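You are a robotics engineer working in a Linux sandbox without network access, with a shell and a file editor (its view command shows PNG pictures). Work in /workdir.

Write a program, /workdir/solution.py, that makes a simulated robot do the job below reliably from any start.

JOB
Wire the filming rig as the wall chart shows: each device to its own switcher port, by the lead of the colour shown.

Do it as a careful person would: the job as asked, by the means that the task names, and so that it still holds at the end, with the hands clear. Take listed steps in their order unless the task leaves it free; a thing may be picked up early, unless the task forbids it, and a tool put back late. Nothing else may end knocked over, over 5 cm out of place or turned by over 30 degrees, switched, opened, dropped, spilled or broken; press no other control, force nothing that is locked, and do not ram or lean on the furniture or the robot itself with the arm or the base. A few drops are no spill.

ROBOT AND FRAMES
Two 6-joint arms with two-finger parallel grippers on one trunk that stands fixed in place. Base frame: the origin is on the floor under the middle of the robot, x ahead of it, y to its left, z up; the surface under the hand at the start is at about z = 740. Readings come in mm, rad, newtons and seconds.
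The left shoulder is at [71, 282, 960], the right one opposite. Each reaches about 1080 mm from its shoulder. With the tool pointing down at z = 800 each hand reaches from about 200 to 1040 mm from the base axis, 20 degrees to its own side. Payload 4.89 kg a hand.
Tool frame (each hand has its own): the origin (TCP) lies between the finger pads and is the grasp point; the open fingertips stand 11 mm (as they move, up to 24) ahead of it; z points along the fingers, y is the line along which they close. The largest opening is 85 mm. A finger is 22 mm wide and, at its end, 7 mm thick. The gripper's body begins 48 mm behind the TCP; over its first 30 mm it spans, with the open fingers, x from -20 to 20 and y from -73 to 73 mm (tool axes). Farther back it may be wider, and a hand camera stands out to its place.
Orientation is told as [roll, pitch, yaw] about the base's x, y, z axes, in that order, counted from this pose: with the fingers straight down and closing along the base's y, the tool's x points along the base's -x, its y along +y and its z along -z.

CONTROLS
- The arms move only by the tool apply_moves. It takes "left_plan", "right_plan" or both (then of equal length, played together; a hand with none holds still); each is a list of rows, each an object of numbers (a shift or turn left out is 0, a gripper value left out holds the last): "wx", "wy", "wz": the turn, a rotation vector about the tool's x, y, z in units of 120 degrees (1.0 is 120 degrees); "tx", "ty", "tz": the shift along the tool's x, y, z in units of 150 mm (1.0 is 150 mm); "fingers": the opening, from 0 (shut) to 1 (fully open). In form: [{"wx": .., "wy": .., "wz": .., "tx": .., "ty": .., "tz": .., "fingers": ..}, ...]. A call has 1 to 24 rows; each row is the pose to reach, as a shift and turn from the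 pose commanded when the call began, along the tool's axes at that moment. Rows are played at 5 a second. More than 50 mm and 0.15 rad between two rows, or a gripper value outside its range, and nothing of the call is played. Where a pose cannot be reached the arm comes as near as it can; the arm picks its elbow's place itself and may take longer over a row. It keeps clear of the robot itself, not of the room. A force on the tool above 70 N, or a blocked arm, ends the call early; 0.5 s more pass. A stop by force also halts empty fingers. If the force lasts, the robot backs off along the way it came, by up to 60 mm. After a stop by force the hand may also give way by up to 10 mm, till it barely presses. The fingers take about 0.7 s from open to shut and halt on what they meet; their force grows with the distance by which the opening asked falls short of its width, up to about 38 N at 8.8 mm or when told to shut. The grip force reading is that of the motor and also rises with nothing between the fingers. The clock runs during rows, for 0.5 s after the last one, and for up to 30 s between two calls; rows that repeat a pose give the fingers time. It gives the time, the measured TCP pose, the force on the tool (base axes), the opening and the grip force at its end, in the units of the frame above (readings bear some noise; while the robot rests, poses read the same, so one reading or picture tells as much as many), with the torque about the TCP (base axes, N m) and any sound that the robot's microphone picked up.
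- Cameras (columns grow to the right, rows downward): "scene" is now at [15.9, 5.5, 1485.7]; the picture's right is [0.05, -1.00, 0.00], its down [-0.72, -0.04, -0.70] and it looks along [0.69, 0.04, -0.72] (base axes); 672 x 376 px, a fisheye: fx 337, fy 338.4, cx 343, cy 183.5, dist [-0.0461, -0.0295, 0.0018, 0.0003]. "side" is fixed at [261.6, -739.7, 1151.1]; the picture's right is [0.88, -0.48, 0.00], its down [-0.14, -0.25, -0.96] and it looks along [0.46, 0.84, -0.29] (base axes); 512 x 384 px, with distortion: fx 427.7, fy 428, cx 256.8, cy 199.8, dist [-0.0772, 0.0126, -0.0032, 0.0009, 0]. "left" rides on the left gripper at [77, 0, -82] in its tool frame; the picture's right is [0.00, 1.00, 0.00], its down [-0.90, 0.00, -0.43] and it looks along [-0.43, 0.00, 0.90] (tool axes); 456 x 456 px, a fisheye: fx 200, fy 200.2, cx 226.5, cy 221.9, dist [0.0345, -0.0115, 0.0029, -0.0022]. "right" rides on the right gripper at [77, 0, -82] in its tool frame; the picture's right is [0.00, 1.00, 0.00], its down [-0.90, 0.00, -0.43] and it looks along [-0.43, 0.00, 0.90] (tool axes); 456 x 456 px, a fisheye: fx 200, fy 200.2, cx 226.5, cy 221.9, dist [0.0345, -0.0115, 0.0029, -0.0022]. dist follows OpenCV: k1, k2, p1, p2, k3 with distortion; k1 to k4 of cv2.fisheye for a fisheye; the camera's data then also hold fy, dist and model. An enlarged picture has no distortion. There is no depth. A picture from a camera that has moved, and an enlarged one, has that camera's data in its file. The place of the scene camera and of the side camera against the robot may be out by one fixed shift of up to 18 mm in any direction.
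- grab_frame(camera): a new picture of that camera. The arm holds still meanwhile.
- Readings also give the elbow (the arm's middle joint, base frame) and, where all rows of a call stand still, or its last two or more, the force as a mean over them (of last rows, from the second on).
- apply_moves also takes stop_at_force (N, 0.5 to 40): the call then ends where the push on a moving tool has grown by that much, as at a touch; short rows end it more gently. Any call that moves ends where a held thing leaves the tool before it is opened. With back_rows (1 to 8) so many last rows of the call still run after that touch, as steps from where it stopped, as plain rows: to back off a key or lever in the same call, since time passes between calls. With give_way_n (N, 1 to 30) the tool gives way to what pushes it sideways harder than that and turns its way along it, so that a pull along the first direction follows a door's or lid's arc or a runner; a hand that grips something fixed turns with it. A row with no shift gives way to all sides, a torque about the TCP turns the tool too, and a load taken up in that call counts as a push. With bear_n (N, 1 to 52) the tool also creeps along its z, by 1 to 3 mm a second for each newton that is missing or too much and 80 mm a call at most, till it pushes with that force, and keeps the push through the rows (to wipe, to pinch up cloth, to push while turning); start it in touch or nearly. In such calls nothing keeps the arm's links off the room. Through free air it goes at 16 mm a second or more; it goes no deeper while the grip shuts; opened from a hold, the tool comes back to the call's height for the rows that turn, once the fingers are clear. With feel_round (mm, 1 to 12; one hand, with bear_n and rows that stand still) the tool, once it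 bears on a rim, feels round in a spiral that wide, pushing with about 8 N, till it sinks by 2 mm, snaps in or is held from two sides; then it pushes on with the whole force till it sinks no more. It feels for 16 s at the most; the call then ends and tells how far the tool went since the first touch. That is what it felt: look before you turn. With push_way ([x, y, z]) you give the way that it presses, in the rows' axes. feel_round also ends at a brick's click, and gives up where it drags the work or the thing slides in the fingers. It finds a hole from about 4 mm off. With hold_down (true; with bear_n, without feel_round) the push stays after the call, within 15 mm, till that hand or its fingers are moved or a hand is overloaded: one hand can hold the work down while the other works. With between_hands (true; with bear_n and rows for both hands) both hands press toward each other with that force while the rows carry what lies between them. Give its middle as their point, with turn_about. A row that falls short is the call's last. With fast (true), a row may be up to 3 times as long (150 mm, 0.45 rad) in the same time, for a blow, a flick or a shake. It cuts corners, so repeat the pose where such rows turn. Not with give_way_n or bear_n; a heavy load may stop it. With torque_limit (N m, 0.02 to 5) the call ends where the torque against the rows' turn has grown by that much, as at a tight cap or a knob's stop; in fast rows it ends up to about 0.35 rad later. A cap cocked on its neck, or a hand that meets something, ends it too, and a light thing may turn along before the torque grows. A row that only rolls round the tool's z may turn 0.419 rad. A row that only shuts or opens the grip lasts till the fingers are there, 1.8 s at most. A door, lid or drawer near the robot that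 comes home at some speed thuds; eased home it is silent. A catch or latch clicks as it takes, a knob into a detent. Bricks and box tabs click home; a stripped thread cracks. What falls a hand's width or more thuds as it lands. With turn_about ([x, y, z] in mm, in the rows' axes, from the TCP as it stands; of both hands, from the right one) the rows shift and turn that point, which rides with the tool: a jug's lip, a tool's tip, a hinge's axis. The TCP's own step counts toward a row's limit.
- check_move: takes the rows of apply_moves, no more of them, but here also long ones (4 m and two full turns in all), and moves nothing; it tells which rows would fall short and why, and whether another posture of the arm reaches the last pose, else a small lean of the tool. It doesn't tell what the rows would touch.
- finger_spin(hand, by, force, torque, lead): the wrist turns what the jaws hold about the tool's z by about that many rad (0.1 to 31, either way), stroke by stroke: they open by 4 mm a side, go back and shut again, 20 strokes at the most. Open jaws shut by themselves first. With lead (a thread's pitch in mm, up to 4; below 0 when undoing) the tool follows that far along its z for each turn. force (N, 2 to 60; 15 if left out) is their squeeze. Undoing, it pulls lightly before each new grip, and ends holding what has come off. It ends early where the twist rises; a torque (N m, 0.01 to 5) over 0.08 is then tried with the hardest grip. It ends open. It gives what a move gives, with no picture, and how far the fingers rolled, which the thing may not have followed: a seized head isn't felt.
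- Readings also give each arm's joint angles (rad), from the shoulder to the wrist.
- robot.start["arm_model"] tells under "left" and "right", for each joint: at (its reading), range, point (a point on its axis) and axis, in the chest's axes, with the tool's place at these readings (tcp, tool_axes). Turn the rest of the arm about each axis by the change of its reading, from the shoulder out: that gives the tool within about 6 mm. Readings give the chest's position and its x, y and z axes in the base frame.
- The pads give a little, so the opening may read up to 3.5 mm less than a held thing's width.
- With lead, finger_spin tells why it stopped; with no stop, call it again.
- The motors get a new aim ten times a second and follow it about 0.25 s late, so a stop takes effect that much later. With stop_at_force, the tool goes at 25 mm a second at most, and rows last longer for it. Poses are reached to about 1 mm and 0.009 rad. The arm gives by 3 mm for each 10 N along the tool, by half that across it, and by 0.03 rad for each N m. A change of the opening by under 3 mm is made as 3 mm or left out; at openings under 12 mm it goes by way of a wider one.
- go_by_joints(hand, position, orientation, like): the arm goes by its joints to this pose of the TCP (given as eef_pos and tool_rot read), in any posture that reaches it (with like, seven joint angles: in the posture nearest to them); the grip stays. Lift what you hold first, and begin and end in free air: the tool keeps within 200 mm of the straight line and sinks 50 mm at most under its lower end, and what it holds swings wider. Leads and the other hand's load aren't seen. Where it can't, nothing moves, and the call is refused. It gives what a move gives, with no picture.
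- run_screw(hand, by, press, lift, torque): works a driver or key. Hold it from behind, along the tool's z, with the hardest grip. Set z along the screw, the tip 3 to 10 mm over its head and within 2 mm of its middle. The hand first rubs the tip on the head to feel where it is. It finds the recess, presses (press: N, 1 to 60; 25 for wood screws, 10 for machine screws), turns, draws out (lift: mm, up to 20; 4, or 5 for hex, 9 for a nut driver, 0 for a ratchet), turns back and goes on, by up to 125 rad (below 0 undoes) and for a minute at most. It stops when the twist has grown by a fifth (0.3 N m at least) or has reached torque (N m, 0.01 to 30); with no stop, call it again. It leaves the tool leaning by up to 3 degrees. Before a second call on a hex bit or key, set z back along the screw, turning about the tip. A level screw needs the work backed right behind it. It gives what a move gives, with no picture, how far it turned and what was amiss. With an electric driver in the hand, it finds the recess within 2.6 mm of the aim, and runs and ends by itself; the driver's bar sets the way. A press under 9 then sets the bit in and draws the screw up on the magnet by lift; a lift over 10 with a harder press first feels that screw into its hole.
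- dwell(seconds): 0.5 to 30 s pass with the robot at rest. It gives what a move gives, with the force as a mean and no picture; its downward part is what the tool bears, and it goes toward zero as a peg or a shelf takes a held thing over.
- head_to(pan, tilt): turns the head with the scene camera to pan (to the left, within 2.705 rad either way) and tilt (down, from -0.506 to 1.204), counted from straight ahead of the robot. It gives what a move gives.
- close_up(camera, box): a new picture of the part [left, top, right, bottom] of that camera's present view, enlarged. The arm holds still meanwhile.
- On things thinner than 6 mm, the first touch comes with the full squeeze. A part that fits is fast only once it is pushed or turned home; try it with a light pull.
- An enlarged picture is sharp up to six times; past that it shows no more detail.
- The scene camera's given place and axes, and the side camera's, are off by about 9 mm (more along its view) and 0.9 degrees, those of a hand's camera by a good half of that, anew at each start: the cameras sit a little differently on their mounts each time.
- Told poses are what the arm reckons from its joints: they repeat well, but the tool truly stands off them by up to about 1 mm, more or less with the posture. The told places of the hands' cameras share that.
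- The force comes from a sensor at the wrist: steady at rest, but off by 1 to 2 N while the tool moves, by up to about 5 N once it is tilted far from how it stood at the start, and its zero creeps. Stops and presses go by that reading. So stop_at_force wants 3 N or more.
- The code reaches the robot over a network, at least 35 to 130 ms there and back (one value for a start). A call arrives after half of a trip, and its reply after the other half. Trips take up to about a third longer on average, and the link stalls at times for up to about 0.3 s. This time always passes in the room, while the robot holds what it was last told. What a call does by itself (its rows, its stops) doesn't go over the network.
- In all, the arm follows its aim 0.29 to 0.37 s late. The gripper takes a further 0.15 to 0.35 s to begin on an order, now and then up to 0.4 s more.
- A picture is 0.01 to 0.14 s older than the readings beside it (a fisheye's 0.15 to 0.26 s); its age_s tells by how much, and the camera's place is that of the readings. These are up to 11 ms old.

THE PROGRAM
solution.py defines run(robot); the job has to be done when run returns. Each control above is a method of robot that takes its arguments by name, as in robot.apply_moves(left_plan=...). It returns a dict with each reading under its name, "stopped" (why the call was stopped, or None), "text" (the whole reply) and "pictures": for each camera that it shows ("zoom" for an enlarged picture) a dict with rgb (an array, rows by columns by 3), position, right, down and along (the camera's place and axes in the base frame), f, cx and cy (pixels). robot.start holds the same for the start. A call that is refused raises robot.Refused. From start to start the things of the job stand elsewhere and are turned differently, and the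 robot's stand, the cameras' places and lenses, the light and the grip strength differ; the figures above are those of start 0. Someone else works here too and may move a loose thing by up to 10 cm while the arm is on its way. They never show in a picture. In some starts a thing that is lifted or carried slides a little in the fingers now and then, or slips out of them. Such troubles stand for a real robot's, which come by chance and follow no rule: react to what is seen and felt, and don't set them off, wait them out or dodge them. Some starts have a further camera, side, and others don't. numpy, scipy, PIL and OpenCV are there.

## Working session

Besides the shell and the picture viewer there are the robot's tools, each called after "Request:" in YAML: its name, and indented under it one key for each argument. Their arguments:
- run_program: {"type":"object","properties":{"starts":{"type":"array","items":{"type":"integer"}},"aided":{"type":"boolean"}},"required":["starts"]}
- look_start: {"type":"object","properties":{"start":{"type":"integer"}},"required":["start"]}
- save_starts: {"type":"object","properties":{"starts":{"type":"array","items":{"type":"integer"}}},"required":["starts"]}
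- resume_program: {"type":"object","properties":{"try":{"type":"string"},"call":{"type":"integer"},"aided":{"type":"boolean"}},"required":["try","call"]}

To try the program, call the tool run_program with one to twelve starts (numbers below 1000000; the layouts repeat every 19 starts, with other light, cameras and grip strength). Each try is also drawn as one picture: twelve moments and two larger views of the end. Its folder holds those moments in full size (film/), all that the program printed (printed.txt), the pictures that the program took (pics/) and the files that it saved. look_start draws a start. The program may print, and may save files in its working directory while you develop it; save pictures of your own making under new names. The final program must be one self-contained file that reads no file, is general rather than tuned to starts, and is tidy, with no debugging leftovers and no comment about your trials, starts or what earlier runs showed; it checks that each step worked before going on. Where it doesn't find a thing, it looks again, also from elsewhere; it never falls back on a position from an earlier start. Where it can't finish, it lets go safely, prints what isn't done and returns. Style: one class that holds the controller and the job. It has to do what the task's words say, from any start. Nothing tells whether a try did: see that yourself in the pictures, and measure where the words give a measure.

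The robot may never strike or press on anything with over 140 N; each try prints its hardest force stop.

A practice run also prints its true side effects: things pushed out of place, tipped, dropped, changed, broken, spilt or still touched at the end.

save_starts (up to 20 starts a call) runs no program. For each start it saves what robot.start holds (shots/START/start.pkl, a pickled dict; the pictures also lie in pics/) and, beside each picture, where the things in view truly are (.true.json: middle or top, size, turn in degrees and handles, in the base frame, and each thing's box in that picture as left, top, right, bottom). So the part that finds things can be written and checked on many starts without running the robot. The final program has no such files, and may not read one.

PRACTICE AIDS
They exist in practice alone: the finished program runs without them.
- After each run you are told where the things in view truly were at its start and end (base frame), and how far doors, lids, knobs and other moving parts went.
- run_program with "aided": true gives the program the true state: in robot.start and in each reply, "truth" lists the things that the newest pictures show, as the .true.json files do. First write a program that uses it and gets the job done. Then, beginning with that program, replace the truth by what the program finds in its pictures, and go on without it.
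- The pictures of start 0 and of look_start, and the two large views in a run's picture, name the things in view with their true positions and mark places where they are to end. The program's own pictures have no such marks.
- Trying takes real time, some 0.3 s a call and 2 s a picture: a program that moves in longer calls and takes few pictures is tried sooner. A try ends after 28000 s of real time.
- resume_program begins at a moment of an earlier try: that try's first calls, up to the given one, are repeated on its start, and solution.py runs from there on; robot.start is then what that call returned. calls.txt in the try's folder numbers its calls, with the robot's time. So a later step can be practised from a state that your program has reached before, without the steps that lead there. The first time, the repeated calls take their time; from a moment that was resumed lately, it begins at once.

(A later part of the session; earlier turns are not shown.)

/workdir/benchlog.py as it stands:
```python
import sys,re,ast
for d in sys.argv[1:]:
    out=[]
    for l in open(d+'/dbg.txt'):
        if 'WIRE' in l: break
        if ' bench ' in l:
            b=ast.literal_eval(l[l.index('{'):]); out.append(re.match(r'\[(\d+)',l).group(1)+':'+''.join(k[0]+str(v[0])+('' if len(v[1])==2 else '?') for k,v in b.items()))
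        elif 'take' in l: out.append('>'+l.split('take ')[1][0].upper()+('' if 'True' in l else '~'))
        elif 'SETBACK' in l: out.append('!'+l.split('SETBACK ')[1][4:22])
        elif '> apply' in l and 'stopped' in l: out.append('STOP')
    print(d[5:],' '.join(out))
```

Request:
run_program:
  starts: [36,40,42,49,38,39]

```text
start 36: the program ran to its end; ended at 786 s after 537 calls; force stops 0; side effects: none; picture: runs/014_start36/film.png
truly, at the start (base frame, mm): red lead middle [552.0, -31.0, 743.0]; red plug middle [527.0, 231.0, 746.0], turned 6.0 degrees; red plug middle [578.0, -292.0, 746.0], turned -171.0 degrees; blue lead middle [699.0, 18.0, 743.0]; blue plug middle [725.0, 244.0, 746.0], turned -7.0 degrees; blue plug middle [672.0, -208.0, 746.0], turned 173.0 degrees; green lead middle [485.0, -135.0, 743.0]; green plug middle [489.0, 95.0, 746.0], turned -1.0 degrees; green plug middle [481.0, -365.0, 746.0], turned 179.0 degrees; white lead middle [726.0, -141.0, 743.0]; white plug middle [744.0, 121.0, 746.0], turned -7.0 degrees; white plug middle [724.0, -403.0, 746.0], turned -180.0 degrees; yellow lead middle [577.0, -129.0, 743.0]; yellow plug middle [559.0, 133.0, 746.0], turned 4.0 degrees; yellow plug middle [594.0, -391.0, 746.0], turned -176.0 degrees
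truly, at the end (base frame, mm): red lead middle [610.0, 157.0, 753.0]; red plug middle [739.0, 277.0, 772.0], turned -90.0 degrees; red plug middle [740.0, 65.0, 772.0], turned -89.0 degrees; blue lead middle [623.0, 81.0, 753.0]; blue plug middle [739.0, 157.0, 772.0], turned -90.0 degrees; blue plug middle [739.0, 21.0, 772.0], turned -90.0 degrees; green lead middle [626.0, -123.0, 754.0]; green plug middle [742.0, -23.0, 772.0], turned -91.0 degrees; green plug middle [742.0, -203.0, 772.0], turned -90.0 degrees; white lead middle [611.0, -187.0, 751.0]; white plug middle [739.0, -67.0, 771.0], turned -89.0 degrees; white plug middle [738.0, -293.0, 771.0], turned -89.0 degrees; yellow lead middle [620.0, -261.0, 750.0]; yellow plug middle [739.0, -111.0, 771.0], turned -89.0 degrees; yellow plug middle [739.0, -402.0, 771.0], turned -90.0 degrees
All leads are wired.

start 40: the program ran to its end; ended at 719 s after 507 calls; force stops 0; side effects: none; picture: runs/014_start40/film.png
truly, at the start (base frame, mm): red lead middle [672.0, 115.0, 744.0]; red plug middle [637.0, 375.0, 746.0], turned 6.0 degrees; red plug middle [697.0, -146.0, 746.0], turned 178.0 degrees; blue lead middle [774.0, 99.0, 743.0]; blue plug middle [808.0, 324.0, 746.0], turned -8.0 degrees; blue plug middle [740.0, -126.0, 746.0], turned 171.0 degrees; green lead middle [656.0, 135.0, 743.0]; green plug middle [717.0, 355.0, 746.0], turned -10.0 degrees; green plug middle [596.0, -85.0, 746.0], turned 166.0 degrees; white lead middle [750.0, -18.0, 743.0]; white plug middle [723.0, 243.0, 746.0], turned 6.0 degrees; white plug middle [774.0, -280.0, 746.0], turned -175.0 degrees; yellow lead middle [674.0, -31.0, 744.0]; yellow plug middle [615.0, 213.0,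 746.0], turned 36.0 degrees; yellow plug middle [696.0, -289.0, 746.0], turned -173.0 degrees
truly, at the end (base frame, mm): red lead middle [709.0, 261.0, 752.0]; red plug middle [840.0, 378.0, 772.0], turned -91.0 degrees; red plug middle [839.0, 166.0, 771.0], turned -90.0 degrees; blue lead middle [722.0, 181.0, 752.0]; blue plug middle [839.0, 257.0, 771.0], turned -90.0 degrees; blue plug middle [838.0, 121.0, 771.0], turned -89.0 degrees; green lead middle [725.0, -18.0, 754.0]; green plug middle [842.0, 78.0, 772.0], turned -90.0 degrees; green plug middle [842.0, -103.0, 772.0], turned -90.0 degrees; white lead middle [710.0, -85.0, 752.0]; white plug middle [839.0, 33.0, 771.0], turned -90.0 degrees; white plug middle [839.0, -192.0, 771.0], turned -90.0 degrees; yellow lead middle [719.0, -158.0, 752.0]; yellow plug middle [839.0, -10.0, 772.0], turned -90.0 degrees; yellow plug middle [839.0, -302.0, 771.0], turned -93.0 degrees
Setback: a plug slipped out of the fingers.
All leads are wired.

start 42: the program ran to its end; ended at 750 s after 525 calls; force stops 0; side effects: none; picture: runs/014_start42/film.png
truly, at the start (base frame, mm): red lead middle [545.0, 32.0, 743.0]; red plug middle [534.0, 294.0, 746.0], turned 2.0 degrees; red plug middle [554.0, -231.0, 746.0], turned -179.0 degrees; blue lead middle [712.0, -4.0, 744.0]; blue plug middle [709.0, 222.0, 746.0], turned 4.0 degrees; blue plug middle [715.0, -231.0, 746.0], turned -177.0 degrees; green lead middle [504.0, -205.0, 743.0]; green plug middle [509.0, 25.0, 746.0], turned -1.0 degrees; green plug middle [499.0, -435.0, 746.0], turned 179.0 degrees; white lead middle [692.0, -135.0, 743.0]; white plug middle [680.0, 126.0, 746.0], turned 8.0 degrees; white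 plug middle [679.0, -397.0, 746.0], turned 176.0 degrees; yellow lead middle [556.0, -134.0, 743.0]; yellow plug middle [484.0, 113.0, 746.0], turned 30.0 degrees; yellow plug middle [582.0, -394.0, 746.0], turned -177.0 degrees
truly, at the end (base frame, mm): red lead middle [610.0, 159.0, 753.0]; red plug middle [740.0, 278.0, 772.0], turned -90.0 degrees; red plug middle [740.0, 66.0, 772.0], turned -90.0 degrees; blue lead middle [622.0, 80.0, 752.0]; blue plug middle [739.0, 158.0, 771.0], turned -90.0 degrees; blue plug middle [739.0, 21.0, 771.0], turned -89.0 degrees; green lead middle [626.0, -123.0, 754.0]; green plug middle [742.0, -22.0, 772.0], turned -90.0 degrees; green plug middle [742.0, -202.0, 772.0], turned -90.0 degrees; white lead middle [611.0, -186.0, 752.0]; white plug middle [739.0, -66.0, 772.0], turned -90.0 degrees; white plug middle [739.0, -292.0, 772.0], turned -90.0 degrees; yellow lead middle [621.0, -261.0, 751.0]; yellow plug middle [739.0, -111.0, 772.0], turned -90.0 degrees; yellow plug middle [739.0, -402.0, 772.0], turned -90.0 degrees
All leads are wired.

start 49: the program ran to its end; ended at 801 s after 550 calls; force stops 0; side effects: none; picture: runs/014_start49/film.png
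truly, at the start (base frame, mm): red lead middle [669.0, -38.0, 743.0]; red plug middle [725.0, 217.0, 746.0], turned -4.0 degrees; red plug middle [614.0, -292.0, 746.0], turned 180.0 degrees; blue lead middle [704.0, -113.0, 744.0]; blue plug middle [687.0, 113.0, 746.0], turned 8.0 degrees; blue plug middle [712.0, -340.0, 746.0], turned -179.0 degrees; green lead middle [549.0, -34.0, 743.0]; green plug middle [566.0, 195.0, 746.0], turned -4.0 degrees; green plug middle [533.0, -264.0, 746.0], turned 176.0 degrees; white lead middle [769.0, -28.0, 743.0]; white plug middle [780.0, 235.0, 746.0], turned -2.0 degrees; white plug middle [758.0, -290.0, 746.0], turned 178.0 degrees; yellow lead middle [669.0, -176.0, 743.0]; yellow plug middle [604.0, 74.0, 746.0], turned 4.0 degrees; yellow plug middle [687.0, -433.0, 746.0], turned 172.0 degrees
truly, at the end (base frame, mm): red lead middle [660.0, 110.0, 752.0]; red plug middle [790.0, 228.0, 772.0], turned -91.0 degrees; red plug middle [790.0, 16.0, 772.0], turned -90.0 degrees; blue lead middle [673.0, 30.0, 752.0]; blue plug middle [789.0, 107.0, 771.0], turned -90.0 degrees; blue plug middle [789.0, -29.0, 771.0], turned -90.0 degrees; green lead middle [675.0, -173.0, 755.0]; green plug middle [792.0, -73.0, 772.0], turned -90.0 degrees; green plug middle [792.0, -252.0, 772.0], turned -90.0 degrees; white lead middle [661.0, -235.0, 751.0]; white plug middle [789.0, -116.0, 772.0], turned -90.0 degrees; white plug middle [789.0, -342.0, 771.0], turned -90.0 degrees; yellow lead middle [670.0, -311.0, 750.0]; yellow plug middle [789.0, -160.0, 772.0], turned -90.0 degrees; yellow plug middle [789.0, -452.0, 771.0], turned -92.0 degrees
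Setback: a plug slipped out of the fingers.
All leads are wired.

start 38: the program ran to its end; ended at 735 s after 515 calls; force stops 0; side effects: none; picture: runs/014_start38/film.png
truly, at the start (base frame, mm): red lead middle [691.0, 108.0, 745.0]; red plug middle [628.0, 363.0, 746.0], turned 11.0 degrees; red plug middle [743.0, -149.0, 746.0], turned -176.0 degrees; blue lead middle [720.0, 137.0, 743.0]; blue plug middle [704.0, 363.0, 746.0], turned 0.0 degrees; blue plug middle [754.0, -88.0, 746.0], turned -176.0 degrees; green lead middle [537.0, 45.0, 743.0]; green plug middle [528.0, 275.0, 746.0], turned 2.0 degrees; green plug middle [546.0, -185.0, 746.0], turned -178.0 degrees; white lead middle [713.0, -65.0, 743.0]; white plug middle [690.0, 197.0, 746.0], turned 5.0 degrees; white plug middle [747.0, -325.0, 746.0], turned -172.0 degrees; yellow lead middle [723.0, 22.0, 744.0]; yellow plug middle [747.0, 271.0, 746.0], turned 14.0 degrees; yellow plug middle [689.0, -225.0, 746.0], turned -165.0 degrees
truly, at the end (base frame, mm): red lead middle [660.0, 256.0, 753.0]; red plug middle [790.0, 377.0, 772.0], turned -90.0 degrees; red plug middle [789.0, 166.0, 772.0], turned -90.0 degrees; blue lead middle [673.0, 180.0, 752.0]; blue plug middle [789.0, 257.0, 772.0], turned -90.0 degrees; blue plug middle [789.0, 121.0, 771.0], turned -89.0 degrees; green lead middle [675.0, -23.0, 754.0]; green plug middle [792.0, 77.0, 772.0], turned -90.0 degrees; green plug middle [791.0, -103.0, 772.0], turned -90.0 degrees; white lead middle [661.0, -87.0, 751.0]; white plug middle [789.0, 33.0, 772.0], turned -90.0 degrees; white plug middle [789.0, -193.0, 771.0], turned -90.0 degrees; yellow lead middle [670.0, -160.0,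 750.0]; yellow plug middle [789.0, -10.0, 771.0], turned -90.0 degrees; yellow plug middle [789.0, -302.0, 771.0], turned -90.0 degrees
All leads are wired.

start 39: the program ran to its end; ended at 772 s after 539 calls; force stops 0; side effects: none; picture: runs/014_start39/film.png
truly, at the start (base frame, mm): red lead middle [695.0, 9.0, 744.0]; red plug middle [729.0, 266.0, 746.0], turned -11.0 degrees; red plug middle [658.0, -246.0, 746.0], turned -175.0 degrees; blue lead middle [786.0, -14.0, 743.0]; blue plug middle [752.0, 211.0, 746.0], turned 8.0 degrees; blue plug middle [824.0, -238.0, 748.0], turned -168.0 degrees; green lead middle [594.0, 37.0, 743.0]; green plug middle [585.0, 266.0, 746.0], turned 2.0 degrees; green plug middle [603.0, -193.0, 746.0], turned -178.0 degrees; white lead middle [820.0, -85.0, 743.0]; white plug middle [823.0, 177.0, 746.0], turned -1.0 degrees; white plug middle [817.0, -348.0, 746.0], turned 179.0 degrees; yellow lead middle [672.0, -136.0, 743.0]; yellow plug middle [648.0, 125.0, 746.0], turned 5.0 degrees; yellow plug middle [697.0, -398.0, 746.0], turned -175.0 degrees
truly, at the end (base frame, mm): red lead middle [710.0, 155.0, 754.0]; red plug middle [840.0, 278.0, 772.0], turned -90.0 degrees; red plug middle [840.0, 66.0, 772.0], turned -90.0 degrees; blue lead middle [723.0, 79.0, 752.0]; blue plug middle [839.0, 158.0, 771.0], turned -90.0 degrees; blue plug middle [839.0, 21.0, 771.0], turned -89.0 degrees; green lead middle [725.0, -125.0, 755.0]; green plug middle [841.0, -22.0, 772.0], turned -89.0 degrees; green plug middle [842.0, -202.0, 772.0], turned -89.0 degrees; white lead middle [711.0, -187.0, 751.0]; white plug middle [839.0, -66.0, 771.0], turned -90.0 degrees; white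 plug middle [839.0, -292.0, 771.0], turned -89.0 degrees; yellow lead middle [719.0, -261.0, 750.0]; yellow plug middle [839.0, -111.0, 771.0], turned -89.0 degrees; yellow plug middle [839.0, -402.0, 771.0], turned -91.0 degrees
All leads are wired.
```

```bash
cd /workdir; python benchlog.py runs/014_* | cut -c1-330; for d in runs/014_*; do echo == $d; grep -E "hemmed|draw|SETBACK|thud|stopped| False short" $d/dbg.txt | cut -c1-190; grep " home " $d/dbg.txt | awk '{printf "%s%s %.1f/%.1f  ",substr($4,1,1),substr($5,1,1),$6,$7}'; echo; grep gauge $d/dbg.txt | awk '{printf "%s/%s  ",$4,$5}'; echo; echo tries $(grep -c " at \[" $d/dbg.txt); done
```

```text
014_start36 51:y1w1g1b1r1 >R 77:y1w1g1b1 >G 103:y1w1b1 >Y 129:w1b1 >B 173:w1 >W 213:
014_start38 51:y2w2g1b2r1 >R 77:y1w2g1b2 >G 103:y1w2b2 >Y 129:w1b1 >B 155:w1 >W 181:
014_start39 51:y2w2g1b1r1 >R 77:y1w2g1b1 >B 103:y1w1g1 >G 129:y1w1 >Y 155:w1 >W 195:
014_start40 51:y2w2g2b1r2 >B 95:y2w1g2r2 >W~ STOP !ug slipped out of  111:y2w1g2r2 >W 137:y2g2r2 >Y 163:g2r1 >R 189:g1
014_start42 51:y1w1g1b1r2 >G 77:y1w1b1r2 >W 103:y1b1r2 >Y 129:b1r1 >R 155:b1 >B 199:
014_start49 51:y1w1g1b1r3 >B 77:y1w1g1r2 >G 103:y1w1r2 >Y STOP !ug slipped out of  120:y1w1r2 >Y 146:w1r1 >R 172:w1 >W 216:
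== runs/014_start36
[136 168s]   hemmed? [-28.947 263.382   6.   ] 82.887 22.651
[138 178s]   draw -27.6 232.067 30.041 [ 0.578 -0.231  0.347  0.     0.003  0.004] [-1.499  0.112  0.4  ]
[147 185s]   hemmed? [-61.028 265.088   6.   ] 85.463 -9.555
[178 229s]   hemmed? [ -5.496 140.381   6.   ] 74.59 45.796
[180 239s]   draw -19.2 42.103 88.844 [-0.192  0.011  0.047  0.002  0.005 -0.001] [-1.201 -0.091  0.9  ]
[187 248s]   hemmed? [-62.047 133.031   6.   ] 58.146 -14.506
[224 301s]   take yellow left [-141.696  457.842    6.   ] -93.131 13 2 False short 1.477 [-0.299  0.102  5.2  ]
yr -1.5/0.5  wr -2.7/-0.3  gr 2.8/0.2  yl -2.0/-0.1  wl -2.3/0.0  gl -0.1/-0.5  bl -1.0/-0.6  rl 0.8/-0.4  bl -0.2/-0.2  rl 1.6/-0.0  
-0.2/2.0  -0.8/5.5  -0.6/3.0  -2.2/7.0  0.0/-0.5  -1.0/3.5  1.0/0.5  0.8/5.0  0.0/-0.5  -1.0/4.0  
tries 10
== runs/014_start38
[412 594s]   take blue left [-249.62   386.485    6.   ] 99.388 1 4 False short -0.323 [-0.3  0.1  0.8]
yr -1.2/0.2  wr -1.4/-0.4  gl 0.3/-0.2  yl -1.0/-0.9  wl -2.2/-0.2  gl 0.0/-0.2  bl -1.6/-0.4  rl 0.3/-0.3  bl -1.7/-0.7  rl 1.9/-0.2  
-1.4/3.0  -1.0/9.5  -1.6/4.5  -0.4/6.5  -1.4/-2.0  -0.4/2.0  -0.4/-0.5  -0.8/9.0  -2.0/-3.5  -1.2/2.5  
tries 11
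== runs/014_start39
[160 198s]   hemmed? [-29.31  200.718   6.   ] 87.623 21.978
[162 208s]   draw -27.2 169.599 29.302 [-0.037  0.435 -0.553  0.006 -0.005 -0.002] [-1.508 -0.784  0.8  ]
[169 215s]   hemmed? [-64.687 200.668   6.   ] 91.054 -13.549
yr -2.4/0.4  wr -1.9/0.3  gr 0.8/0.2  yl -4.1/-0.9  wl -3.9/-0.3  gl -1.7/-0.8  bl -0.8/-0.2  rl 0.8/0.2  bl -0.5/-0.4  rl 1.1/-0.5  
-2.6/4.5  -2.8/7.0  -2.4/5.5  -2.4/7.0  -0.4/0.5  -1.0/-2.0  0.4/0.0  -1.2/8.0  -0.6/0.0  -0.8/1.0  
tries 10
== runs/014_start40
[58 45s]   hemmed? [-48.302 248.531   6.   ] 81.441 3.32
[60 55s]   draw -48.4 216.753 10.504 [-0.376  0.385 -0.453  0.002 -0.002 -0.001] [-0.896 -0.507  0.6  ]
[69 61s]   hemmed? [-61.946 249.808   6.   ] 80.825 -10.323
[99 111s]   take white left [-133.337  167.978    6.   ] 95.321 1 4 False short -0.621 [-0.498 -0.304  0.   ]
[101 115s]   > apply_moves stopped in row 8 (left hand): the held thing left the tool; the commanded pose is now the measured one thud
[102 116s] SETBACK a plug slipped out of the fingers
yr -2.1/0.6  wr -1.6/-0.2  gl 4.1/-0.2  yl 1.2/0.1  wl -0.7/0.6  gl 1.3/1.0  bl -2.1/0.2  rl 0.3/0.8  bl -2.3/0.1  rl 0.7/0.5  
-0.2/0.0  0.6/0.0  -0.2/2.5  -0.8/7.5  0.2/2.5  0.0/3.5  0.4/2.0  -3.0/7.5  0.2/0.0  -0.2/2.5  
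tries 10
== runs/014_start42
[162 206s]   hemmed? [-44.179 248.723   6.   ] 93.287 7.196
[164 215s]   draw -39.6 217.65 14.348 [ 0.591 -0.188 -0.153  0.004  0.002  0.001] [ 0.295 -1.801 -0.3  ]
[173 222s]   hemmed? [-58.954 248.976   6.   ] 88.395 -7.75
yr -0.7/-0.3  wr -0.7/-0.8  gr 2.5/-0.9  yl -0.8/1.4  wl -1.8/0.8  gl 0.1/1.1  bl -0.7/-0.1  rl 1.5/0.1  bl -0.5/0.1  rl 1.1/-0.0  
0.4/0.5  0.8/7.0  0.6/0.5  0.6/7.0  -1.0/1.0  1.6/2.0  -0.8/3.5  -0.2/6.5  -1.0/0.5  -0.4/4.5  
tries 10
== runs/014_start49
[110 135s]   > apply_moves stopped in row 7 (left hand): the held thing left the tool; the commanded pose is now the measured one thud
[111 136s] SETBACK a plug slipped out of the fingers
[179 226s]   hemmed? [-25.48  312.414   6.   ] 85.701 25.976
[181 235s]   draw -24.4 281.178 33.384 [-0.453 -0.446 -0.353  0.002  0.002 -0.002] [1.399 0.405 3.6  ]
[190 243s]   hemmed? [-61.892 314.371   6.   ] 88.285 -10.675
yr -1.5/0.2  wr -2.5/-0.1  gr 0.7/0.1  yr -2.4/0.4  wl 0.3/1.0  gl 1.5/0.4  bl -1.5/-0.4  rl 0.7/0.4  bl -1.7/-0.1  rl 0.7/-0.6  
-0.6/-0.5  0.0/6.5  -0.6/-1.5  0.4/3.5  0.2/0.0  0.2/2.0  -1.2/3.0  -1.4/7.5  -1.2/1.0  -1.8/5.5  
tries 10
```

View /workdir/runs/014_start40/film.png

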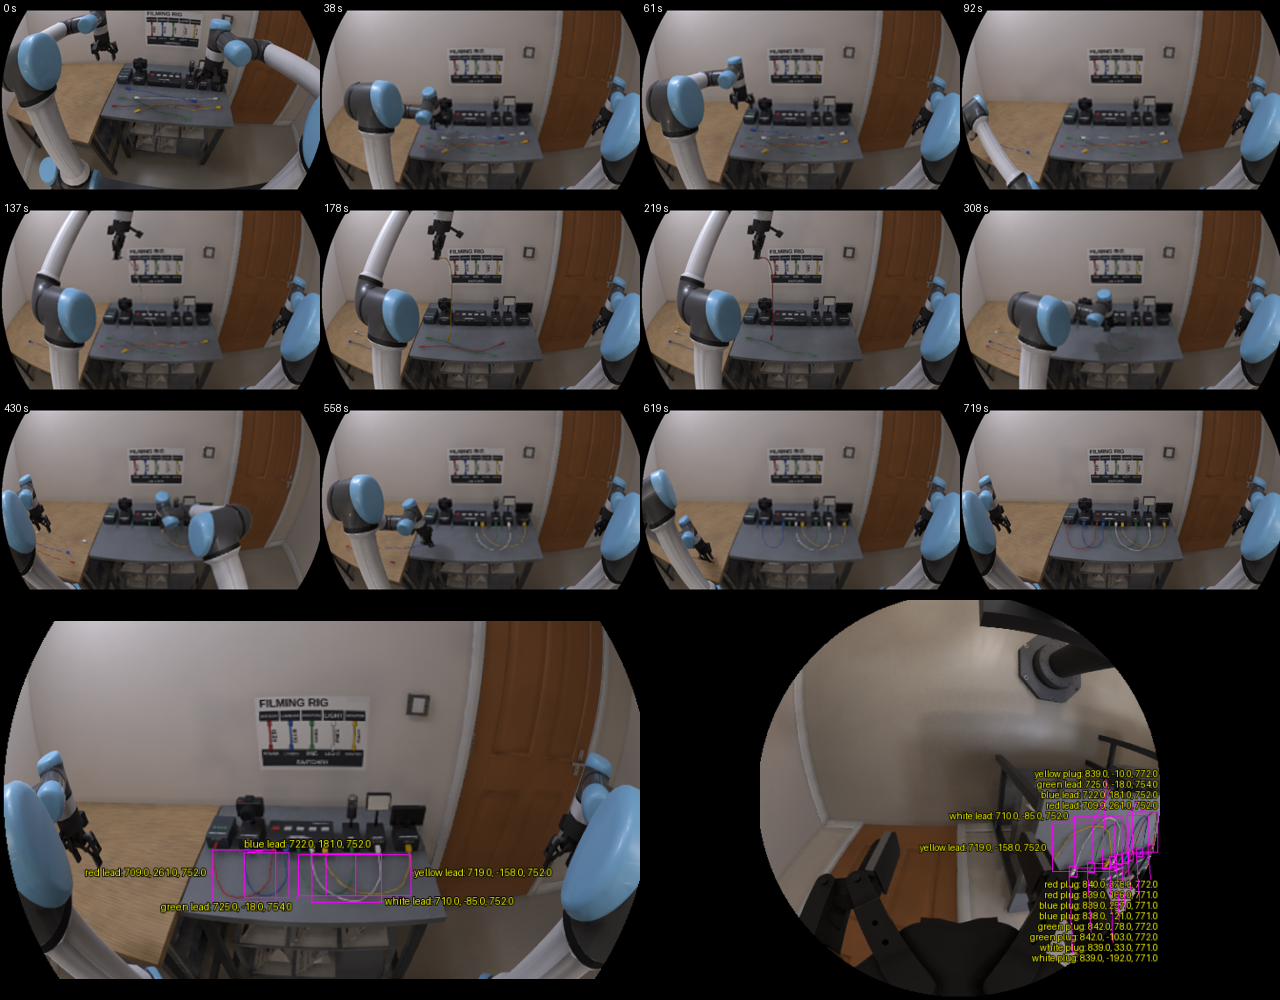

